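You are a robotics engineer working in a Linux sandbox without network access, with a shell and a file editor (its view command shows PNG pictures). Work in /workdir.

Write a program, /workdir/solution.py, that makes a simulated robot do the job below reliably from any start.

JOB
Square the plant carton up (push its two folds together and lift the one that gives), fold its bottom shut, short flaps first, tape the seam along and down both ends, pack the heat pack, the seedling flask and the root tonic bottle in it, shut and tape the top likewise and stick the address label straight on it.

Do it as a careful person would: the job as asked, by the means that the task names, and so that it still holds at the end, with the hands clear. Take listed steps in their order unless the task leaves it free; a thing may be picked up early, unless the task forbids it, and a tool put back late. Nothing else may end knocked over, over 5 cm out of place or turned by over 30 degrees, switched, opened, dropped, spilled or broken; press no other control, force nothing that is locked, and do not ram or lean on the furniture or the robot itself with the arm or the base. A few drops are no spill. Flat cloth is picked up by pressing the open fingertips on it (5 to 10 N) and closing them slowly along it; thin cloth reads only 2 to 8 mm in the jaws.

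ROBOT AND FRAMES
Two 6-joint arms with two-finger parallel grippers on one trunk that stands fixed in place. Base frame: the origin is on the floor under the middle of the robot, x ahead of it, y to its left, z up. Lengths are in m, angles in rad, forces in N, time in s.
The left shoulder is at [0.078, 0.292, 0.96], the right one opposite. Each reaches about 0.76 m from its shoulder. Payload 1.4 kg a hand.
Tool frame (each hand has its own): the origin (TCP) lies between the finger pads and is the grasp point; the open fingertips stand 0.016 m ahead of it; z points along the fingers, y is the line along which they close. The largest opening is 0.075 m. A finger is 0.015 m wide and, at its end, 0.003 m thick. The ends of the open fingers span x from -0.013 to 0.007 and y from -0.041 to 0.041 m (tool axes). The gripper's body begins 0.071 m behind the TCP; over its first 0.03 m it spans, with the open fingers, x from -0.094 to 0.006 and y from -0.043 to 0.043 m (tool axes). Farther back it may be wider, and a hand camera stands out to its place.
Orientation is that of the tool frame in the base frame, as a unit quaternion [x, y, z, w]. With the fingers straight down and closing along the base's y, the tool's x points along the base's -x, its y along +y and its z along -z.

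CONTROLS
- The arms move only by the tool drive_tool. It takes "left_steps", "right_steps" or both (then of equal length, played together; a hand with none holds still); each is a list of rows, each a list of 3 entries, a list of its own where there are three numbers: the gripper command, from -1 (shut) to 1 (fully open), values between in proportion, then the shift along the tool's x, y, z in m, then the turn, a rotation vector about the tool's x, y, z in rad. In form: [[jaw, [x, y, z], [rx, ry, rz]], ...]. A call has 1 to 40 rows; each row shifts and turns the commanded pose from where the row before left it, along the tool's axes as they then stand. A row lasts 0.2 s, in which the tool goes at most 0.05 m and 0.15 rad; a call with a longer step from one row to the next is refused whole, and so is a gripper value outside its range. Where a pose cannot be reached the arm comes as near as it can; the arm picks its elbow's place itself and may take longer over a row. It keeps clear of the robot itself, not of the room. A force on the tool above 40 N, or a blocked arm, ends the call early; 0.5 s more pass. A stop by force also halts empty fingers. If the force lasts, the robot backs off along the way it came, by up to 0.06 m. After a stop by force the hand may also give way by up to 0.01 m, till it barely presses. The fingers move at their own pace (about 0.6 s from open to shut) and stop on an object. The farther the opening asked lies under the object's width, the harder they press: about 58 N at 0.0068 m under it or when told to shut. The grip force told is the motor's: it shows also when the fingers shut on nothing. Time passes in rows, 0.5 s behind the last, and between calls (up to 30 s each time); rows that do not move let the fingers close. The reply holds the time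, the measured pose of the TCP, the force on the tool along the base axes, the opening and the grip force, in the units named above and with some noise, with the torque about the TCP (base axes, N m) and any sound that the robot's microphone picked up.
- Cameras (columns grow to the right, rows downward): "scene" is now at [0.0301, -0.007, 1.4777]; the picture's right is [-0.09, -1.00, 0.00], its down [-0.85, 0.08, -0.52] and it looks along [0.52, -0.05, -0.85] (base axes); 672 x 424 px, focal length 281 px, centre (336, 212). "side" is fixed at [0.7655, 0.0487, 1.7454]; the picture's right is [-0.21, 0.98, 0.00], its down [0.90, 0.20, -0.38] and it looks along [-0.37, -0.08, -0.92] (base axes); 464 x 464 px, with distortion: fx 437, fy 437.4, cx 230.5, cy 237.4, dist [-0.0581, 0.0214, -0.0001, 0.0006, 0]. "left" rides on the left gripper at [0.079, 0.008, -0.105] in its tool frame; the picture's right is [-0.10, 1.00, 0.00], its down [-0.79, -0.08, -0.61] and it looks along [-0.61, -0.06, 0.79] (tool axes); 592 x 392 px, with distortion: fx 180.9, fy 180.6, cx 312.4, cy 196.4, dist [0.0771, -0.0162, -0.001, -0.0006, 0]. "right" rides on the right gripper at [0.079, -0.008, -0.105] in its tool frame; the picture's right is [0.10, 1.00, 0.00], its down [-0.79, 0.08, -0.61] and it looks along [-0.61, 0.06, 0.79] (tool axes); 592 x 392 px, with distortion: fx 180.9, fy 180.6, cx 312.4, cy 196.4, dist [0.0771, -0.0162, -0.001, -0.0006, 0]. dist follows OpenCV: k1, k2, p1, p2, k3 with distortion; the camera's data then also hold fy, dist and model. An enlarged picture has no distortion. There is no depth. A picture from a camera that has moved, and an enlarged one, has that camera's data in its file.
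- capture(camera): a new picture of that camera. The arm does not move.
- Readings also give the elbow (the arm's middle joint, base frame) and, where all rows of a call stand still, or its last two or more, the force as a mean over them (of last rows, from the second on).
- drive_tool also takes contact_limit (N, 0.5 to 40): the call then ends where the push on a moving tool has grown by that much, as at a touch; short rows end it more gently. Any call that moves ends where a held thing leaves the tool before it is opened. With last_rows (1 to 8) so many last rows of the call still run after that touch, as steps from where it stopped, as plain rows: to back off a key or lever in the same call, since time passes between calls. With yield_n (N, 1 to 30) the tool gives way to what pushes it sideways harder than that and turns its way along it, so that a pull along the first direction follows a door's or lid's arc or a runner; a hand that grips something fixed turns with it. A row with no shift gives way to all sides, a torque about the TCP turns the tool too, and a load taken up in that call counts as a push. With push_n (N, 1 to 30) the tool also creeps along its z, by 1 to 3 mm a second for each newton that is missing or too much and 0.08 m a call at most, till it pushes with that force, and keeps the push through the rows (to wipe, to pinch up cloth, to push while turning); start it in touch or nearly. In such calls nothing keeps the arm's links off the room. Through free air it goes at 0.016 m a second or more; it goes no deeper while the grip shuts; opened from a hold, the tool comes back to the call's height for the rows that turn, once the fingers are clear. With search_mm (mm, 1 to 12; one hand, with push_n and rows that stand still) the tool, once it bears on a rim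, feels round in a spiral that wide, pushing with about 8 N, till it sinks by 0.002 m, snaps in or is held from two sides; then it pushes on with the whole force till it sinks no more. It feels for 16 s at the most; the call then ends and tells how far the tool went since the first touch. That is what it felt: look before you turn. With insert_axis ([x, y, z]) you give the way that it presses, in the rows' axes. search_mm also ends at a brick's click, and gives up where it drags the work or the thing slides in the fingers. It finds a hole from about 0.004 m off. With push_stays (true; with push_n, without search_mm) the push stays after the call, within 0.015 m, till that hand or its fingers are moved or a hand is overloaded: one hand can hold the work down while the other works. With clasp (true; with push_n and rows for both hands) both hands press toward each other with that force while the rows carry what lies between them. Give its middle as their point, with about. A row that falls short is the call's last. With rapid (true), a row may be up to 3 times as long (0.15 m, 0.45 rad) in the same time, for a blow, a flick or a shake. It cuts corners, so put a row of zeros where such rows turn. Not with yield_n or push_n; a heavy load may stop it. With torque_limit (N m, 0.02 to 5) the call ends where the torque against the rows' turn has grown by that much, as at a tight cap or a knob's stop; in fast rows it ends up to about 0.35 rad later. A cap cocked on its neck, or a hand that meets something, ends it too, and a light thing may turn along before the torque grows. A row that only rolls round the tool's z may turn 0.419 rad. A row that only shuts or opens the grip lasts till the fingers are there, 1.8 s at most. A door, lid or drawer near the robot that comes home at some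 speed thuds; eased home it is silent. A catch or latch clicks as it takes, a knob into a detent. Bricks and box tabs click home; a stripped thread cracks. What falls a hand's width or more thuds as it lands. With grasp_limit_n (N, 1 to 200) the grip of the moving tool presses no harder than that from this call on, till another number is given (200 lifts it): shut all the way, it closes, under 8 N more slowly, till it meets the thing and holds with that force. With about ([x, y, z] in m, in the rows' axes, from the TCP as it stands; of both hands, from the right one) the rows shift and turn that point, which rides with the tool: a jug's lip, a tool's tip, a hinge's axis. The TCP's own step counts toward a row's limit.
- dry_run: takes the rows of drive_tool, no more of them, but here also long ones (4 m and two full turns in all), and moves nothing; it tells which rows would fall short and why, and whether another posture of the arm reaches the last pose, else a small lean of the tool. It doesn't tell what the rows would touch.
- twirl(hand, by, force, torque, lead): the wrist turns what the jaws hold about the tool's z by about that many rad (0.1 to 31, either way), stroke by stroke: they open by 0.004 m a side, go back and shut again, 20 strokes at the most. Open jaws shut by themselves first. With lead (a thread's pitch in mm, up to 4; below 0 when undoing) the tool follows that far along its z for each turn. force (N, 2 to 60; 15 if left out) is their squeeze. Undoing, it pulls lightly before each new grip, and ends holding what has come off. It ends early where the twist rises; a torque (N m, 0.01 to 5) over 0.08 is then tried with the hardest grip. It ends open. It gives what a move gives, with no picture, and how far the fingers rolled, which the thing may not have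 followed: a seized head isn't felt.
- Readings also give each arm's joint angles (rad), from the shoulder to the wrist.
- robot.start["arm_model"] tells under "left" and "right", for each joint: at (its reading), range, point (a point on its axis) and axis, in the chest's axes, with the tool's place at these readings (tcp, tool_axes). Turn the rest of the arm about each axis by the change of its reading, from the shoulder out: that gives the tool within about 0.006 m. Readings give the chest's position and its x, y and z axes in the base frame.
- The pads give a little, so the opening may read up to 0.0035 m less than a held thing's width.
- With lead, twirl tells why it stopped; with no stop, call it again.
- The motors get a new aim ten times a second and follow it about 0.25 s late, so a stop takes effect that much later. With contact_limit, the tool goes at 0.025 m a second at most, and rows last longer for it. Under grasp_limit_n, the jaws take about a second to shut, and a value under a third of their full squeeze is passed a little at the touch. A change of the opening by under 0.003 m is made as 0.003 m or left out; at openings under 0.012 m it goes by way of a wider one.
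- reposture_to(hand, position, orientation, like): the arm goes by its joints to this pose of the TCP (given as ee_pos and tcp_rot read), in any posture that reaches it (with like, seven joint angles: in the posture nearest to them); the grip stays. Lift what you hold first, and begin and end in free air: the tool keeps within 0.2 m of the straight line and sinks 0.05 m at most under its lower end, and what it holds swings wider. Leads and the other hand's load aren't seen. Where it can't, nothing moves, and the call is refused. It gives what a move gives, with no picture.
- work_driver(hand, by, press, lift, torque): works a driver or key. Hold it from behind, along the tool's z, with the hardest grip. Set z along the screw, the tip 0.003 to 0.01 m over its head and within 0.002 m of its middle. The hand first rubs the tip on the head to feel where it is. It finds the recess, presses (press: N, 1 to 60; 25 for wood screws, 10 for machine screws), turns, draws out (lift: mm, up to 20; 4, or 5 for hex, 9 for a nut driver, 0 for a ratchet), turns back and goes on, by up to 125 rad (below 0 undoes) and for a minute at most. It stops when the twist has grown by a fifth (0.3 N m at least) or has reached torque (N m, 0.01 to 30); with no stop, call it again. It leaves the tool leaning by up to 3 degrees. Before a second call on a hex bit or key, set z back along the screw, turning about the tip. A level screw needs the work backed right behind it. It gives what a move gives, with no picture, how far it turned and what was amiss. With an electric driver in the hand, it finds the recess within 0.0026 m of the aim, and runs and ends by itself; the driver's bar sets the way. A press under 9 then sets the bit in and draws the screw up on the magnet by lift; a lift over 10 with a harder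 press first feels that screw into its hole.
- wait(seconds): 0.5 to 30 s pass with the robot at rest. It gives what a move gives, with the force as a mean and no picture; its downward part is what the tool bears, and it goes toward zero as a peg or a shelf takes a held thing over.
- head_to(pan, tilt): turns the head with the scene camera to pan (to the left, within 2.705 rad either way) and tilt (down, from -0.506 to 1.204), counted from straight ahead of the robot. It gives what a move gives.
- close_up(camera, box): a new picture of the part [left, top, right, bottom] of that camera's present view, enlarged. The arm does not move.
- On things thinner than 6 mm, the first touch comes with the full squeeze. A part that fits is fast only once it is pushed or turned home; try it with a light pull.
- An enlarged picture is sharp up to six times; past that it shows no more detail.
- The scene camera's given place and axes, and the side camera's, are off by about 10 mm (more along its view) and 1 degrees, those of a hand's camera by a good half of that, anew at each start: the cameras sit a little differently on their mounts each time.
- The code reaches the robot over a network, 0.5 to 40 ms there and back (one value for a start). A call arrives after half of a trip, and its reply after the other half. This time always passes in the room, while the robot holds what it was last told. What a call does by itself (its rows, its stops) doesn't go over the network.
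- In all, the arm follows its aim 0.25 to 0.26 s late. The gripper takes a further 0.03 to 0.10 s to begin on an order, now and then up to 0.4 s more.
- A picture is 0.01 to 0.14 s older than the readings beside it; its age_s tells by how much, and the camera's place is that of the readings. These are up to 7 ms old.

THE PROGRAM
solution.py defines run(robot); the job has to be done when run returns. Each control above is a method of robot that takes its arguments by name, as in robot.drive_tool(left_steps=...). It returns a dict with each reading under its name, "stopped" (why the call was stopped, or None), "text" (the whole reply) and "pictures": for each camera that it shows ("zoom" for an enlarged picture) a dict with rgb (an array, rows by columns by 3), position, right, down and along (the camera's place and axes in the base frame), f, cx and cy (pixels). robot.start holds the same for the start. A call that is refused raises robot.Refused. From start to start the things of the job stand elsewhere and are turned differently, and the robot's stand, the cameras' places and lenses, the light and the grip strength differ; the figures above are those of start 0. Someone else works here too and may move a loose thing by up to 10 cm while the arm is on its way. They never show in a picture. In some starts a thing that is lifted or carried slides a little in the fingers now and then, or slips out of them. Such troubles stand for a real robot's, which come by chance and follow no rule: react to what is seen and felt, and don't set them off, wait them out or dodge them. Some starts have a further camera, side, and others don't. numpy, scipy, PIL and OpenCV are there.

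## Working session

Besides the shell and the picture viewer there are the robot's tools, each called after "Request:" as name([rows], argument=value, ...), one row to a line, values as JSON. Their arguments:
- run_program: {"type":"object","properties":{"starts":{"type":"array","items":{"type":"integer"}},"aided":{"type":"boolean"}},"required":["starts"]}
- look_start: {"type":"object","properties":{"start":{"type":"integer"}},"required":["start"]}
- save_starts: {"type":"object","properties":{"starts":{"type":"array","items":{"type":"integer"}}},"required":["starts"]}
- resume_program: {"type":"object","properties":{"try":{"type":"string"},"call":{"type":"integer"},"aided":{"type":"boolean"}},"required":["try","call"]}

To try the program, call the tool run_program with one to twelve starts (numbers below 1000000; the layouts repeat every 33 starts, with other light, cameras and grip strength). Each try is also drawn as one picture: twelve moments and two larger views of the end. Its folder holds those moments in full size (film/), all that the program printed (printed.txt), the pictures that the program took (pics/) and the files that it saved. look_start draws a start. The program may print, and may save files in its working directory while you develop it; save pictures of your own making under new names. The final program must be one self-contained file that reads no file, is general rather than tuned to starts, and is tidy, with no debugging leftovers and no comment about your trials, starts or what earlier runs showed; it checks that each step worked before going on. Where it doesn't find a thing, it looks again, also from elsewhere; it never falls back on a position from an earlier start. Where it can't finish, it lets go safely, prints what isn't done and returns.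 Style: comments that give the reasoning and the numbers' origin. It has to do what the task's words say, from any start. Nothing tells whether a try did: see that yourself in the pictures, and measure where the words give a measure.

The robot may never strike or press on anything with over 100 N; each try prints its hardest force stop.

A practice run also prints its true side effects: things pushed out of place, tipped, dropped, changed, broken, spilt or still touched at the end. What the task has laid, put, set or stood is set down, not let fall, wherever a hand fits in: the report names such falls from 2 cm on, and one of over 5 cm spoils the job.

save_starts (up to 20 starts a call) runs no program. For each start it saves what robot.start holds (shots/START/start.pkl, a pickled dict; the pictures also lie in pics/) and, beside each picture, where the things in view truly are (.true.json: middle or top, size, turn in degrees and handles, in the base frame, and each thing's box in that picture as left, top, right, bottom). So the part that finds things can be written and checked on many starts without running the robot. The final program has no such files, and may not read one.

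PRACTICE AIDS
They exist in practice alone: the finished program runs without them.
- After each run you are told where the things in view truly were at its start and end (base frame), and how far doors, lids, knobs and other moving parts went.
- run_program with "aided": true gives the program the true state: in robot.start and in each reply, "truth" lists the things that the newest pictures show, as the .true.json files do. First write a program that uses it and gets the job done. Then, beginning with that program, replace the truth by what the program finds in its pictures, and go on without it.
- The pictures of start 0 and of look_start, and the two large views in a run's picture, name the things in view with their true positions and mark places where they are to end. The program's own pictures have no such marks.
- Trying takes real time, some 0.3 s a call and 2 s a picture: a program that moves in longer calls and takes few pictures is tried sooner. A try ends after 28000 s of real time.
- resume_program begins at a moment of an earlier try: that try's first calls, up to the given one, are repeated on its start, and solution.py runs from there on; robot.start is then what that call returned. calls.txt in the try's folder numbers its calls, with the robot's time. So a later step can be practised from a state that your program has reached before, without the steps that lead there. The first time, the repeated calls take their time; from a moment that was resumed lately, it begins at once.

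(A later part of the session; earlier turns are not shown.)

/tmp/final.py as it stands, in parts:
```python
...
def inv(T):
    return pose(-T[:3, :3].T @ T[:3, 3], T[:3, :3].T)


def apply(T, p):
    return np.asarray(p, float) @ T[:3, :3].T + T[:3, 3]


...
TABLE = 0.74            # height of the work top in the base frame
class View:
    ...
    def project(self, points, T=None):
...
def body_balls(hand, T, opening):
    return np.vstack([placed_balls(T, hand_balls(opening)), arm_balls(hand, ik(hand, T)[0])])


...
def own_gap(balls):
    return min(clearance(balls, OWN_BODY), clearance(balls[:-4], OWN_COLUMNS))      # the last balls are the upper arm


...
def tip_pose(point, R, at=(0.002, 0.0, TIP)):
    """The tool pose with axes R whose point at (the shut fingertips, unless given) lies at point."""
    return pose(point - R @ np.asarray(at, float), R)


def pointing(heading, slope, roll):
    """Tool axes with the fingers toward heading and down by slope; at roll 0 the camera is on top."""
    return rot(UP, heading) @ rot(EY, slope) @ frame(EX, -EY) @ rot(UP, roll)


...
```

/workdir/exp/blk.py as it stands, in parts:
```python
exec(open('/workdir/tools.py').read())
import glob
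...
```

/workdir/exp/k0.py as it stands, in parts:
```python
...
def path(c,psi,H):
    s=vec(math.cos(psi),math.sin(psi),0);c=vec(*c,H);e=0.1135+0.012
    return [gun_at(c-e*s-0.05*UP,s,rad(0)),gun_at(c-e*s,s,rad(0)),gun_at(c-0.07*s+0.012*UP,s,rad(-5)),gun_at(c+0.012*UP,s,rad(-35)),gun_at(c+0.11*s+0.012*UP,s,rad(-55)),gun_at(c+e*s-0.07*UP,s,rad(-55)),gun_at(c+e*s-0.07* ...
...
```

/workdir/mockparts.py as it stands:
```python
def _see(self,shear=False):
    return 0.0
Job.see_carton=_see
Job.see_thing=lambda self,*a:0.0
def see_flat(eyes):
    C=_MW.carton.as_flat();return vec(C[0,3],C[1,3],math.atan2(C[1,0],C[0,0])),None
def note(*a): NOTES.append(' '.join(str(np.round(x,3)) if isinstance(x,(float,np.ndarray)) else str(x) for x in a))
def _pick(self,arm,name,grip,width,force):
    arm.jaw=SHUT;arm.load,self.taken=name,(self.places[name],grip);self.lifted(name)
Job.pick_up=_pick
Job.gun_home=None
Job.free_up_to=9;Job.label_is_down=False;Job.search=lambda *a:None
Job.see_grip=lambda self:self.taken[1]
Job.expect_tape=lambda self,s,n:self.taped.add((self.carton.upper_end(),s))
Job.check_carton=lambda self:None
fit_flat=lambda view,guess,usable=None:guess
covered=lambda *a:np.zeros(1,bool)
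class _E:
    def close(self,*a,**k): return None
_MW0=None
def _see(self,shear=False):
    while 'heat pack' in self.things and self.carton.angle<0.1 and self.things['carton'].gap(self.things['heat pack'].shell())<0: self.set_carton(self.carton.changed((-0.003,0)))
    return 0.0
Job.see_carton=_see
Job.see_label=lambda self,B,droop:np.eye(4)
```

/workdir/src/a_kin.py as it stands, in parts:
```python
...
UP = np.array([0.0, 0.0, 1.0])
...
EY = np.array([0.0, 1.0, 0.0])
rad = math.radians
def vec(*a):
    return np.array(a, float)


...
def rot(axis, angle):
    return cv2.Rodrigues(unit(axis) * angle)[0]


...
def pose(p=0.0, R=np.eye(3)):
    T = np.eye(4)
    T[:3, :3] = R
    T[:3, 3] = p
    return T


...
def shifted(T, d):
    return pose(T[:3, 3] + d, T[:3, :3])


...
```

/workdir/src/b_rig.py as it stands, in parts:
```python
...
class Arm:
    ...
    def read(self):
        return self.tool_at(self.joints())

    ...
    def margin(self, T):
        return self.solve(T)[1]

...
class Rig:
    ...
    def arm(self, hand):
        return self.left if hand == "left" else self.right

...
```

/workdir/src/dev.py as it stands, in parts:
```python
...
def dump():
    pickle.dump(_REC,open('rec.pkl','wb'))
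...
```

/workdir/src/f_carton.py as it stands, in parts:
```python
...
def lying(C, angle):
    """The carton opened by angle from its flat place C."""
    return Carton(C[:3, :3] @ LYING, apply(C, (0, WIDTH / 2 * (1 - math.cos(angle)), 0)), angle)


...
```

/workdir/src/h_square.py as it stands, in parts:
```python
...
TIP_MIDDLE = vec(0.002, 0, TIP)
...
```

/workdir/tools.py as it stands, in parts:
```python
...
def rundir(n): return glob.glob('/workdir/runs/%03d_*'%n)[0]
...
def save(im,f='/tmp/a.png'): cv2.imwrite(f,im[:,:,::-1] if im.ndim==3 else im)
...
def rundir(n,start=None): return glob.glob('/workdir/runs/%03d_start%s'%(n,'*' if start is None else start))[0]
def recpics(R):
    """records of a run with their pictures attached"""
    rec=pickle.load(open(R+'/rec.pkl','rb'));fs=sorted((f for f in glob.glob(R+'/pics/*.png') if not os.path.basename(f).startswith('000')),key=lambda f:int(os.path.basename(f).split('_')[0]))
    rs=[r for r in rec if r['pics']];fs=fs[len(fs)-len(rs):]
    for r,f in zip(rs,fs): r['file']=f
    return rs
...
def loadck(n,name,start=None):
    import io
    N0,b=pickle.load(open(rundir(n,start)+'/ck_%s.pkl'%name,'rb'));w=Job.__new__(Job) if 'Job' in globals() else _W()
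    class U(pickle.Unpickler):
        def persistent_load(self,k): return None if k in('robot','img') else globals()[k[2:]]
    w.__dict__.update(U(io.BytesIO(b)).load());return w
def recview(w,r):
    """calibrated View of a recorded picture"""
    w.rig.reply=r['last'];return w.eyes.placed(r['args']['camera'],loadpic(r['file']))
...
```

Request:
resume_program(try="runs/118_start186", call=609, aided=true)

```text
start 186: the program ran to its end; ended at 990 s after 16 calls; force stops 0; side effects: none; picture: runs/120_start186/film.png
truly, at the start (base frame, m): heat pack middle [0.561, 0.28, 0.751], turned 15.0 degrees; plant carton inside top [0.377, 0.105, 0.818], turned -93.0 degrees; seedling flask middle [0.337, 0.271, 0.779], turned -28.0 degrees; root tonic bottle middle [0.646, 0.189, 0.781], turned 62.0 degrees; address label middle [0.425, -0.255, 0.815], turned -82.0 degrees; plant carton back bottom flap middle [0.326, -0.043, 0.751], turned to 0.0 degrees (shut 90.0, open 0.0); plant carton left bottom flap middle [0.338, 0.142, 0.748], turned to 0.0 degrees (shut 90.0, open 0.0); plant carton back wall middle [0.419, -0.047, 0.751], turned to 178.0 degrees (shut 90.0, open 0.0); plant carton front bottom flap middle [0.333, 0.107, 0.742], turned to 0.0 degrees (shut 90.0, open 0.0); plant carton left wall middle [0.428, 0.138, 0.748], turned to 2.0 degrees (shut 90.0, open 0.0); plant carton left top flap middle [0.518, 0.134, 0.748], turned to 0.0 degrees (shut 90.0, open 0.0); plant carton back top flap middle [0.513, -0.051, 0.751], turned to 0.0 degrees (shut 90.0, open 0.0); label feeder middle [0.451, -0.251, 0.777], turned -82.0 degrees; green tape gun middle [0.5, 0.416, 0.769], turned -5.0 degrees; plant carton front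 top flap middle [0.52, 0.098, 0.742], turned to 0.0 degrees (shut 90.0, open 0.0)
truly, at the end (base frame, m): plant carton middle [0.498, 0.084, 0.797], turned -36.0 degrees; heat pack middle [0.49, -0.03, 0.758], turned -36.0 degrees; plant carton inside top [0.453, 0.023, 0.748], turned -36.0 degrees; seedling flask middle [0.473, 0.055, 0.783], turned -125.0 degrees; root tonic bottle middle [0.411, 0.442, 0.781], turned 100.0 degrees; address label middle [0.425, -0.255, 0.815], turned -82.0 degrees; plant carton front top flap middle [0.498, 0.084, 0.891], turned to 0.8 degrees (shut 90.0, open 0.0); plant carton left top flap middle [0.361, 0.09, 0.887], turned to -0.5 degrees (shut 90.0, open 0.0); plant carton back top flap middle [0.406, -0.038, 0.891], turned to 0.9 degrees (shut 90.0, open 0.0); plant carton right top flap middle [0.539, -0.041, 0.887], turned to 5.2 degrees (shut 90.0, open 0.0); plant carton left wall middle [0.362, 0.089, 0.797], turned to 90.6 degrees (shut 90.0, open 0.0); plant carton back wall middle [0.405, -0.038, 0.797], turned to 89.4 degrees (shut 90.0, open 0.0); plant carton right wall middle [0.542, -0.044, 0.797], turned to 90.6 degrees (shut 90.0, open 0.0); plant carton front bottom flap middle [0.475, 0.054, 0.742], turned to 90.3 degrees (shut 90.0, open 0.0); plant carton left bottom flap middle [0.392, 0.066, 0.746], turned to 90.0 degrees (shut 90.0, open 0.0); plant carton back bottom flap middle [0.428, -0.008, 0.742], turned to 90.3 degrees (shut 90.0, open 0.0)
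truly, parts that move: plant carton back bottom flap turns from 90 (shut) to 0 (open) degrees: 0 at the start, 0 to 90.3 on the way, 90.3 at the end; plant carton left bottom flap turns from 90 (shut) to 0 (open) degrees: 0 at the start, 0 to 90 on the way, 90 at the end; plant carton back wall turns from 90 (shut) to 0 (open) degrees: 178 at the start, 89.4 to 178 on the way, 89.4 at the end; plant carton front bottom flap turns from 90 (shut) to 0 (open) degrees: 0 at the start, 0 to 90.3 on the way, 90.3 at the end; plant carton left wall turns from 90 (shut) to 0 (open) degrees: 2 at the start, 2 to 90.6 on the way, 90.6 at the end; plant carton left top flap turns from 90 (shut) to 0 (open) degrees: 0 at the start, -0.5 to 0 on the way, -0.5 at the end; plant carton back top flap turns from 90 (shut) to 0 (open) degrees: 0 at the start, 0 to 0.9 on the way, 0.9 at the end; plant carton front top flap turns from 90 (shut) to 0 (open) degrees: 0 at the start, 0 to 0.8 on the way, 0.8 at the end
```

```bash
cd /workdir && ./tg 120 186 619 623 "seedling flask" | cut -c1-170
```

```text
619  l4 0.323 0.442 0.879 o52.0 g14 | 0.322 0.438 0.836 y2 t1
620  l22 0.457 0.054 1.038 o52.0 g14 | 0.467 0.056 0.994 y-125 t14
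621  l2 0.463 0.053 1.003 o52.0 g14 | 0.469 0.055 0.959 y-125 t10
622  l15 0.471 0.048 0.828 o52.0 g14 | 0.472 0.055 0.784 y-125 t1
623  l1 0.470 0.048 0.828 o52.0 g14 | 0.472 0.055 0.784 y-125 t1
```

```bash
cd /workdir && cat > /tmp/t9.py <<'EOF'
exec(open('tools.py').read())
import pickle
cases=[]
for run,s,nm,key in ((114,159,'flask','seedling flask'),(117,163,'flask','seedling flask'),(118,186,'flask','seedling flask'),(114,177,'bottle','root tonic bottle'),(112,147,'bottle','root tonic bottle'),(114,190,'heat pack','heat pack')):
    R=rundir(run,s);cks=sorted(int(os.path.basename(f)[3:-4]) for f in glob.glob(R+'/ck_*.pkl'));w=loadck(run,str(cks[-1]),s)
    rec=pickle.load(open(R+'/rec.pkl','rb'));t=None;T={}
    for r in rec:
        for x in r['r'].get('truth',[]):
            if x['name']==key: t=x
        T[r['n']]=t
    got={}
    for r in recpics(R):
        t=T[r['n']]
        if t and t.get('tilt',0)>60 and t['centre'][2]<0.775:
            v=recview(w,r);p=np.array(t['centre']);u=v.project(p);d=apply(inv(v.T),p)[2]
            if d>0.05 and 30<u[0]<v.size[0]-30 and 30<u[1]<v.size[1]-30:
                cases.append((run,s,nm,r['n'],r['args']['camera'],v,t))
    print(run,s,nm,[(c[3],c[4][0],int(c[5].f[0])) for c in cases if c[:2]==(run,s)][:9],{k:t[k] for k in t if k not in('box','name')})
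pickle.dump([(a,b,c,d,e,v.__dict__,t) for a,b,c,d,e,v,t in cases],open('/workdir/lying.pkl','wb'))
ims=[];seen={}
for run,s,nm,n,cam,v,t in sorted(cases,key=lambda c:(c[0],c[1],c[4],-c[5].f[0]/apply(inv(c[5].T),np.array(c[6]['centre']))[2])):
    if (run,s,cam) in seen or cam=='right': continue
    seen[run,s,cam]=1;p=np.array(t['centre']);u=v.project(p);h=int(v.f[0]*0.075/apply(inv(v.T),p)[2])
    im=cv2.getRectSubPix(v.rgb,(2*h,2*h),tuple(map(float,u)));im=cv2.resize(im,(230,230),interpolation=cv2.INTER_CUBIC);cv2.putText(im,'%d %s %d'%(s,cam,n),(2,14),0,0.5,(255,255,0),1);ims.append(im)
ims+=[ims[0]*0]*(-len(ims)%6)
save(np.vstack([np.hstack(ims[i:i+6]) for i in range(0,len(ims),6)]))
EOF
python3 /tmp/t9.py 2>&1 | cut -c1-330
```

```text
114 159 flask [(137, 's', 574), (144, 's', 722), (147, 's', 1453), (148, 's', 1208), (150, 'l', 180), (151, 's', 1208), (153, 'l', 180), (155, 's', 1208), (158, 's', 722)] {'centre': [0.466, 0.258, 0.766], 'size': [0.053, 0.053, 0.079], 'yaw': 103.0, 'tilt': 89, 'foot_top_z': [0.728, 0.804]}
117 163 flask [(532, 's', 744), (540, 's', 697), (542, 's', 1124), (543, 's', 1250), (545, 'l', 180), (546, 's', 1124), (548, 'l', 180), (550, 's', 1124), (553, 's', 744)] {'centre': [0.437, 0.247, 0.766], 'size': [0.053, 0.053, 0.079], 'yaw': 57.0, 'tilt': 89, 'foot_top_z': [0.734, 0.798]}
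118 186 flask [(629, 's', 1198), (630, 's', 1075), (632, 'l', 180), (633, 's', 1075), (635, 'l', 180), (637, 's', 1075), (640, 's', 684), (642, 's', 710), (656, 's', 1198)] {'centre': [0.345, 0.396, 0.766], 'size': [0.053, 0.053, 0.079], 'yaw': 28.0, 'tilt': 89, 'foot_top_z': [0.73, 0.802]}
114 177 bottle [(280, 's', 762), (281, 's', 796), (283, 's', 1178), (285, 's', 1197), (286, 's', 644), (289, 's', 800), (301, 's', 762), (303, 's', 1188), (305, 's', 1197)] {'centre': [0.364, 0.27, 0.759], 'size': [0.038, 0.038, 0.082], 'yaw': -157.0, 'tilt': 90, 'foot_top_z': [0.733, 0.784]}
112 147 bottle [(768, 'l', 180), (771, 'l', 180), (817, 'r', 180)] {'centre': [0.306, 0.546, 0.759], 'size': [0.038, 0.038, 0.082], 'yaw': -157.0, 'tilt': 90, 'foot_top_z': [0.735, 0.783]}
114 190 heat pack [(558, 's', 568), (568, 's', 1227), (569, 's', 1315), (571, 'l', 180), (572, 's', 568), (580, 's', 1227), (582, 'l', 180), (583, 's', 1331), (585, 'l', 180)] {'centre': [0.5, 0.42, 0.765], 'size': [0.09, 0.05, 0.022], 'yaw': -91.0, 'tilt': 90, 'foot_top_z': [0.74, 0.79]}
```

View /tmp/a.png

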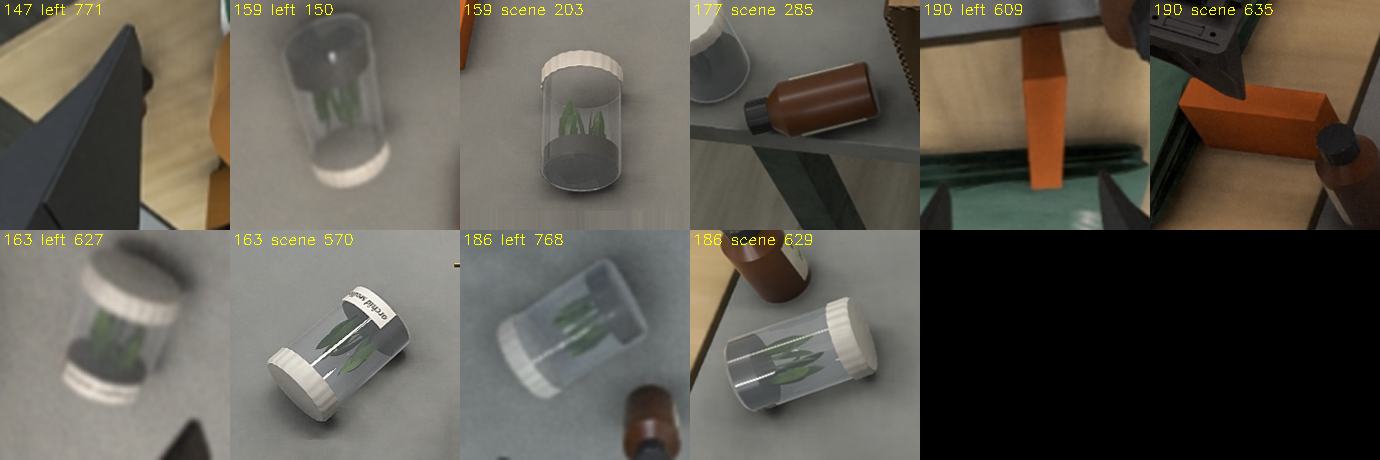

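```bash
cd /workdir && grep -n "Q_LOW\b.*=\|Q_HIGH" src/a_kin.py | head -3; cat > /tmp/t10.py <<'EOF'
exec(open('tools.py').read())
w=loadck(118,'11',186);arm=w.rig.left;arm.offset*=0;arm.shift*=0
def low(T):
    b=body_balls('left',T,0.075);return min((b[:,2]-b[:,3]).min()-TABLE,own_gap(b)-0.01)
def G(s,roll,turn=0): return pose(R=rot(UP,turn))@tip_pose(vec(0.008,0,0),pointing(0,rad(s),roll),TIP_MIDDLE)
def ok(T): return arm.margin(T)>0.08 and arm.margin(shifted(T,0.04*UP))>0.03 and low(T)>0.004
print('upright: feasible hand headings (rel. radial)')
for roll in (math.pi,0):
  for s in (20,28,35,45,55,65):
    print(int(roll),s,[ ''.join('#' if ok(pose((0.06+r,0.3,TABLE+0.04),rot(UP,rad(h)))@G(s,roll)) else '.' for h in range(-180,180,20)) for r in (0.3,0.38,0.46,0.54)])
print('lying: lid direction (rel. radial)')
for roll in (math.pi,0):
  for s in (-20,0,20,28,35,45,55):
    print(int(roll),s,[ ''.join('#' if ok(pose((0.06+r,0.3,TABLE+0.025),rot(UP,rad(h))@rot(EY,math.pi/2))@G(s,roll)) else '.' for h in range(-180,180,20)) for r in (0.3,0.38,0.46,0.54,0.62)])
EOF
python3 /tmp/t10.py
```

```text
90:Q_LOW = vec(-2.58, -1.536, 0.035, -1.536, -1.536, -2.059)
91:Q_HIGH = vec(2.58, 2.059, 3.054, 1.536, 1.536, 2.059)
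131:    margin = min((q - offset - Q_LOW).min(), (Q_HIGH - q + offset).min())
upright: feasible hand headings (rel. radial)
3 20 ['..................', '..................', '..................', '..................']
3 28 ['......##...##.....', '.....#########....', '.....#########....', '......#######.....']
3 35 ['.....####.####....', '.....#########....', '.....#########....', '......#######.....']
3 45 ['.....#########....', '.....#########....', '.....#########....', '......#######.....']
3 55 ['.....#########....', '....###########...', '....###########...', '......#######.....']
3 65 ['....###########...', '....###########...', '....###########...', '......#######.....']
0 20 ['..................', '..................', '..................', '..................']
0 28 ['..................', '..................', '..................', '..................']
0 35 ['..................', '..................', '..................', '..................']
0 45 ['...####.....####..', '....###.....###...', '.....##.....##....', '......#.....#.....']
0 55 ['..#####.....#####.', '...####.....####..', '.....##.....##....', '......#.....#.....']
0 65 ['#######.....######', '..#####.....#####.', '....###.....###...', '......#.....#.....']
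lying: lid direction (rel. radial)
3 -20 ['....###########...', '....###########...', '....###########...', '......#######.....', '..................']
3 0 ['...#############..', '....###########...', '....###########...', '..................', '..................']
3 20 ['...#############..', '...######.######..', '...###.......###..', '...#...........#..', '..................']
3 28 ['...#############..', '...####.....####..', '...###.......###..', '...#...........#..', '..................']
3 35 ['...######.######..', '...####.....####..', '...##.........##..', '...#...........#..', '..................']
3 45 ['..................', '..................', '..................', '..................', '..................']
3 55 ['..................', '..................', '..................', '..................', '..................']
0 -20 ['#######.....######', '.######.....######', '....###.....###...', '......#.....#.....', '..................']
0 0 ['#######.....######', '######.......#####', '######.......#####', '..................', '..................']
0 20 ['######.......#####', '######.......#####', '######.......#####', '####...........###', '..................']
0 28 ['######.......#####', '######.......#####', '######.......#####', '####...........###', '..................']
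0 35 ['#####.........####', '#####.........####', '######.......#####', '####...........###', '##...............#']
0 45 ['#####.........####', '#####.........####', '#####.........####', '####...........###', '###.............##']
0 55 ['..................', '..................', '..................', '..................', '..................']
```

```bash
cd /workdir && ls && wc -l src/*.py
```

```text
__pycache__
dg
ed.py
exp
final
last
layouts.pkl
lg
lv
lying.pkl
md
mj
mk
mockparts.py
mockrun
mont
pics
rc
runs
shots
solution.py
src
src_old10
src_old11
src_old12
src_old13
src_old14
src_old15
src_old16
src_old8
src_old9
start0
tg
tl
tools.py
   134 src/a_kin.py
   252 src/b_rig.py
   202 src/c_see.py
   105 src/d_room.py
   120 src/dev.py
   173 src/e_cal.py
   158 src/f_carton.py
   132 src/f_things.py
   124 src/g_job.py
   144 src/g_look.py
   220 src/h_hold.py
    97 src/h_i_turn.py
   263 src/h_square.py
   132 src/j_fold.py
   295 src/k_tape.py
   219 src/l_pack.py
   147 src/m_label.py
   138 src/x_job.py
    13 src/z_run.py
  3068 total
```

```bash
cd /workdir && cp -r src src_old17 && cat src/f_things.py src/g_look.py
```

```text
# ------------------------------------------------------------ the other things
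# Each is known by a few parts of one colour, given in its own frame; sizes and colours were measured in
# enlarged pictures. The gun's frame lies in its handle: x toward the roller, y toward the side of the roll.

HALF = {"heat pack": (0.045, 0.025, 0.011), "flask": (0.0265, 0.0265, 0.0395), "bottle": (0.019, 0.019, 0.041),
        "label": (0.057, 0.038, 0.0005)}
ITEMS = ("flask", "bottle", "heat pack")
ROLL = vec(0.130, 0.027, 0)
FRAME_Z = {"gun": TABLE + 0.029, "label": TABLE + 0.075, **{name: TABLE + HALF[name][2] for name in ITEMS}}
FEEDER = Thing(pose((0.026, 0, -0.0375)), (0.059, 0.06, 0.0375))        # in the label's frame, whose -x end overhangs


def disc(middle, radius, half_height):
    return Thing(pose(middle), (radius, radius, half_height), True)


# (colour, shape, whether its outline is sharp enough to measure by)
PARTS = {"heat pack": [("orange", Thing(pose(), HALF["heat pack"]), True)],
         "flask": [("pale", disc((0, 0, 0.0395), 0.0255, 0.0), True)],
         "bottle": [("dark", disc((0, 0, 0.0345), 0.0115, 0.0065), True), ("brown", disc((0, 0, 0.0125), 0.019, 0.0045), True)],
         "gun": [("green", Thing(pose((0.003, 0, 0)), (0.0635, 0.0103, 0.0165)), True),
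                 ("green", disc(ROLL + 0.025 * UP, 0.037, 0.0), True), ("tape", disc(ROLL, 0.054, 0.025), False)],
         "label": [("white", Thing(pose(), HALF["label"]), True), ("dark", FEEDER, False)]}
WHOLE_LID = [("pale", disc((0, 0, 0.0335), 0.0255, 0.006), True)]       # in some lights the side of the flask's lid is as bright as its top
YAWS = {"heat pack": np.arange(0, 180, 7.5), "flask": [0], "bottle": [0], "gun": np.arange(-75, 76, 3), "label": np.arange(-75, 76, 5)}


def shape_of(name, T):
    """A box or cylinder round the whole thing."""
    if name == "gun":
        return Thing(T @ pose((0.0945, 0.018, 0)), (0.154, 0.063, 0.029))
    return Thing(T, HALF[name], name in ("flask", "bottle"))


def ramp(value, off, on):
    return np.clip((value - off) / (on - off), 0, 1)


def colour_maps(view, grid):
    """How well each pixel fits each colour, with the work top, as seen at these points, for a grey of value 1."""
    rgb = blur(view.rgb.astype(np.float32), 0.7) + 1
    seen = view.sample(rgb, grid).reshape(-1, 3)
    seen = seen[seen.min(1) > 0.72 * seen.max(1) + 0.5]
    if len(seen) < 30:
        seen = rgb.reshape(-1, 3)
    rgb = rgb / np.median(seen[seen[:, 1] >= 0.55 * np.percentile(seen[:, 1], 70)], 0)
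    h, s, v = cv2.split(cv2.cvtColor(rgb, cv2.COLOR_RGB2HSV))
    return {"orange": ramp(h, 29.5, 26.5) * ramp(s, 0.5, 0.7) * ramp(v, 0.35, 0.5),
            "white": ramp(rgb.min(2), 0.95, 1.35),
            "pale": np.log(np.clip(rgb.min(2), 0.7, 2.5)) * 2,
            "dark": ramp(v, 0.8, 0.55) * ramp(s * v, 0.16, 0.08),
            "brown": ramp(h, 34, 27) * ramp(s * v, 0.07, 0.14) * ramp(v, 0.95, 0.7),
            "green": ramp(np.abs(h - 140), 45, 25) * ramp(s, 0.1, 0.22),
            "tape": ramp(np.abs(h - 29), 12, 7) * ramp(s, 0.5, 0.6)}


def likely_places(view, maps, name, region, yaws, count, cell=0.003, rim=0.009):
    """Places (x, y, turn) at which the parts show their colours and the rims round them do not, the best first."""
    n = math.ceil((max(np.linalg.norm(part.T[:2, 3]) + np.linalg.norm(part.half) for _, part, _ in PARTS[name]) + rim) / cell)
    kernel = plan_grid(-n * cell, (n + 0.5) * cell, -n * cell, (n + 0.5) * cell, 0.0, cell)
    grid = plan_grid(*(np.asarray(region) + n * cell * vec(-1, 1, -1, 1)), FRAME_Z[name], cell)
    sight = grid.mean((0, 1)) - view.T[:3, 3]
    scores = np.zeros((len(yaws), len(grid) - 2 * n, grid.shape[1] - 2 * n), np.float32)
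    for colour, part, _ in PARTS[name]:
        plan = view.sample(maps[colour], grid + part.T[2, 3] * UP)
        slant = vec(-1, 0, 1)[:, None, None, None] * sight * part.half[2] / abs(sight[2])     # its sides show too
        for score, yaw in zip(scores, yaws):
            p = np.abs((kernel + slant) @ rot(UP, yaw) - part.T[:3, 3])[..., :2]
            out = (np.linalg.norm(p, axis=3) - part.half[0] if part.is_round else (p - part.half[:2]).max(3)).min(0)
            inside = np.clip(0.5 - out / cell, 0, 1)
            ring = np.clip(0.5 - (out - rim) / cell, 0, 1) - inside
            score += cv2.filter2D(plan, -1, inside / inside.sum() - ring / ring.sum())[n:-n, n:-n]
    best, score, grid, places = scores.argmax(0), scores.max(0), grid[n:-n, n:-n, :2], []
    for _ in range(count):
        at = np.unravel_index(np.argmax(score), score.shape)
        places.append(vec(*grid[at], yaws[best[at]]))
        score[np.linalg.norm(grid - grid[at], axis=2) < 0.012] = -9
    return places


def silhouette(view, T, part):
    """Points along the outline that this convex part shows, with their tangents and inward directions."""
    if part.is_round:
        points = [(math.cos(a), math.sin(a), z) for a in np.arange(20) * math.pi / 10 for z in (-1, 1)]
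    else:
        points = [(a, b, z) for a in (-1, 1) for b in (-1, 1) for z in (-1, 1)]
    points = apply(part.T, np.array(points) * part.half)
    ring = points[cv2.convexHull(view.project(apply(T, points)).astype(np.float32), returnPoints=False).ravel()]
    return along_edges([(a, b, unit(part.T[:3, 3] - (a + b) / 2)) for a, b in zip(ring, np.roll(ring, 1, 0))
                        if np.linalg.norm(a - b) > 0.002], 0.003)


def fit_parts(view, maps, parts, placed, spread):
    """Adjust x, with this spread, until the parts at placed(x) fit the picture.

    Returns the pose and the share of the outline that the picture bears out.
    """
    x = np.zeros(len(spread))
    for reach in (0.006, 0.003, 0.0015):
        T, seen = placed(x), []
        scale = view.f[0] / np.linalg.norm(T[:3, 3] - view.T[:3, 3])
        for colour, part, sharp in parts:
            if sharp:
                points, tangents, inward = silhouette(view, T, part)
                ok, found, normal = find_edges(view, blur(maps[colour], 0.7), apply(T, points), tangents @ T[:3, :3].T,
                                               inward @ T[:3, :3].T, max(1.5, reach * scale), 0.2)
                seen.append((points, found, normal, ok))
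        points, found, normal, ok = map(np.concatenate, zip(*seen))
        x = robust_fit(lambda x: np.sum((view.project(apply(placed(x), points)) - found) * normal, 1)[ok],
                       x, spread, scale=max(0.5, reach * scale / 3))
    return placed(x), ok.mean()


def find_thing(view, name, region, yaws=None):
    """The pose of this thing within the region (x from, to, y from, to), and the share of its outline seen."""
    maps, fits = colour_maps(view, plan_grid(*(np.asarray(region) + vec(-1, 1, -1, 1) * 0.03), TABLE, 0.005)), []
    for place in likely_places(view, maps, name, region, np.radians(YAWS[name] if yaws is None else yaws), 3):
        fits.append(max((fit_parts(view, maps, parts, lambda x: flat_pose(*(place + x), FRAME_Z[name]), (0.01, 0.01, 0.15))
                         for parts in [PARTS[name]] + [WHOLE_LID] * (name == "flask")), key=lambda fit: fit[1]))
    return max(fits, key=lambda fit: fit[1] + 0.1 * (fit is fits[0]))


def find_table(view):
    """The x of the work top's front edge, where the dark floor ends, and the y at which the wooden bench adjoins it."""
    rgb, grid = np.log(blur(view.rgb.astype(np.float32), 0.7) + 2), plan_grid(0.20, 0.46, -0.5, 0.25, TABLE, 0.004)
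    light = view.sample(rgb[..., 2], grid)
    edge = grid[1 + np.argmax(np.median(light[2:] - light[:-2], 1)), 0, 0]
    grid = plan_grid(edge - 0.08, edge + 0.6, 0.25, 0.72, TABLE, 0.004)
    wood = view.sample(rgb[..., 0] - rgb[..., 2], grid)
    return edge, grid[0, 3 + np.argmax(np.median(wood[:, 6:] - wood[:, :-6], 0)), 1]


# ------------------------------------------------------- keeping track of things

SEEN = 0.6              # the share of a thing's outline that must show
FOUND = {**dict.fromkeys(PARTS, SEEN), "flask": 0.8, "label": 0.8}      # at a new place: the white leaflet passes for these by 0.7
STRAY = 0.12            # a loose thing may have been moved by 0.1 m


class Looking(Room):
    """Where the loose things are. They are looked for again before each step, and from the hand before each grip."""

    def put(self, name, T):
        self.places[name], self.things[name] = T, shape_of(name, T)
        if name == "label":
            self.things["feeder"] = Thing(T @ FEEDER.T, FEEDER.half)

    def lifted(self, name):
        del self.places[name], self.things[name]

    def close_in(self, arm, name, T):
        """The last stretch to the grip at T: after one more look, and without leaning on anything."""
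        arm.settle(0.002)
        seen, share = self.look_near(name, self.places[name], arm.hand)
        note("last look", name, share, apart(seen, self.places[name])[0])
        if share > FOUND[name] and apart(seen, self.places[name])[0] > 0.015:
            self.put(name, seen)
            raise Mishap("the %s has been moved" % name)
        arm.move(T, step=0.012)
        note("close in", arm.read()[:3, 3] - T[:3, 3])
        if (T - arm.read())[:3, 3] @ T[:3, 2] > 0.009:
            raise Mishap("the fingers have met something on their way to the %s" % name)
        arm.settle()

    def pick_up(self, arm, name, grip, width, force):
        """Shut the jaws, which stand round the thing with this grip, and see that they meet its width."""
        opening = arm.grip(SHUT, force)
        note("pick", name, opening, width)
        if not -0.006 < opening - width < 0.005:
            raise Mishap("the jaws missed the %s" % name)
        arm.load, self.taken = name, (arm.aim @ inv(grip), grip)
        self.lifted(name)

    def has_lost(self, arm):
        """Either the robot has just told so, or the jaws show it by shutting."""
        return "held thing" in (self.rig.reply["stopped"] or "") or self.rig.call("wait", seconds=1)[arm.hand + "_opening"] < 0.006

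    def laid(self, arm, T):
        """What the hand held now lies at T, or under it. An item in the carton is packed, and needs no more watching."""
        name, arm.load, arm.weight, self.held[arm.hand] = arm.load, None, 0.0, np.zeros((0, 4))
        if name == "gun" or self.things["carton"].gap(np.array([(*T[:2, 3], TABLE + 0.05, 0)])) > 0:
            self.put(name, flat_pose(*T[:2, 3], yaw_of(T), FRAME_Z[name]))

    def set_table(self, edge, bench):
        """The leaflet's foot stands 0.42 m behind the table's edge, and it leans back by 36 degrees.

        The bench's own work lies from 0.165 m behind that edge and 0.08 m to the left of the table on.
        """
        self.table_edge, self.bench_edge = edge, bench
        self.things["shirts"] = Thing(pose((edge + 0.365, bench + 0.33, TABLE + 0.02)), (0.2, 0.25, 0.02))
        self.things["leaflet"] = Thing(pose((edge + 0.415, bench - 0.46, TABLE), rot(EY, rad(36))) @ pose((0.002, 0, 0.165)),
                                       (0.002, 0.26, 0.165))

    def look_near(self, name, T, camera="scene"):
        """The thing's likeliest place near T, and the share of its outline that shows there."""
        if camera == "scene":
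            view = self.eyes.close(np.vstack([corners(pose(T[:3, 3]), (STRAY, STRAY)), shape_of(name, T).rim()[:, :3]]))
        else:
            view = self.eyes.look(camera)
        return find_thing(view, name, np.repeat(T[:2, 3], 2) + STRAY * vec(-1, 1, -1, 1))

    def see_thing(self, name, camera="scene"):
        """Look for it near where it was. Returns how far it has moved, or None if it is not to be seen."""
        old = self.places[name]
        T, share = self.look_near(name, old, camera)
        moved = apart(old, T)[0]
        note("see", name, camera, T[:2, 3], math.degrees(yaw_of(T)), "share %.2f moved %.4f" % (share, moved))
        if share < (SEEN if moved < 0.02 else FOUND[name]):
            return None
        if name == "heat pack" and T[:3, 0] @ old[:3, 0] < 0:
            T = T @ pose(R=rot(UP, math.pi))
        self.put(name, T)
        return moved

    def search(self, name):
        """Look for it all over the table: from the head, with a closer look at each find, and failing that from each hand."""
        x0, x1, finds = self.table_edge - 0.15 * (name == "gun"), self.table_edge + 0.44, []
        for y in (-0.25, 0.1, 0.45):
            view = self.eyes.close(corners(flat_pose((x0 + x1) / 2, y, 0), ((x1 - x0) / 2 + 0.03, 0.26), 0.0, 0.08), margin=0)
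            T, share = find_thing(view, name, (x0, x1, y - 0.21, y + 0.21))
            finds.append(self.look_near(name, T) if share > 0.45 else (T, share))
        for arm, y in ((self.rig.left, 0.35), (self.rig.left, 0.1), (self.rig.right, -0.2)):
            if max(share for _, share in finds) > FOUND[name] + 0.07:
                break
            self.travel(arm, pose((0.48, y, 1.08), pointing(0, rad(55), math.pi)))
            finds.append(find_thing(self.eyes.look(arm.hand), name, (x0, x1, y - 0.25, y + 0.25)))
            self.park(arm)
        T, share = max(finds, key=lambda find: find[1])
        note("search", name, T[:2, 3], [round(float(share), 2) for _, share in finds])
        if share < FOUND[name]:
            raise Mishap("the %s is not to be seen" % name)
        self.put(name, T)

    def survey(self):
        """A thing that does not show now is hidden, and is taken to be where it was last seen.

        The head sees the bench too much from the side; what lies there is left to the hand's camera.
        """
        for name, T in list(self.places.items()):
            if T[1, 3] < self.bench_edge:
                self.see_thing(name)

    def see_from_afar(self, name, arm):
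        """For a thing that does not show from near, as in the hand's own shadow."""
        if name != "gun" and self.see_thing(name) is not None:
            return
        self.travel(arm, lean_in(arm, shifted(arm.aim, 0.1 * UP)))
        if self.see_thing(name, arm.hand) is None:
            self.park(arm)
            if self.see_thing(name) is None:
                self.search(name)

    def reach_for(self, name, arm, plan):
        """Bring the hand near the thing and look from there. plan() gives the pose to look from and the pose to grip in.

        Returns the latter, corrected by what was seen.
        """
        for _ in range(5):
            near, T = plan()
            before = self.places[name]
            self.travel(arm, near)
            arm.settle(0.003, 2)
            if self.see_thing(name, arm.hand) is None:
                self.see_from_afar(name, arm)
            if self.things[name].is_round:
                self.put(name, pose(self.places[name][:3, 3], before[:3, :3]))
            d, a = apart(before, self.places[name])
            if d < 0.012 and a < rad(8):
                if apart(arm.aim, near)[0] > 0.01:
                    self.travel(arm, near)
                return self.places[name] @ inv(before) @ T
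            if d > 0.03:
                raise Mishap("the %s has been moved" % name)
        raise Mishap("the %s is not to be seen from the hand" % name)
```

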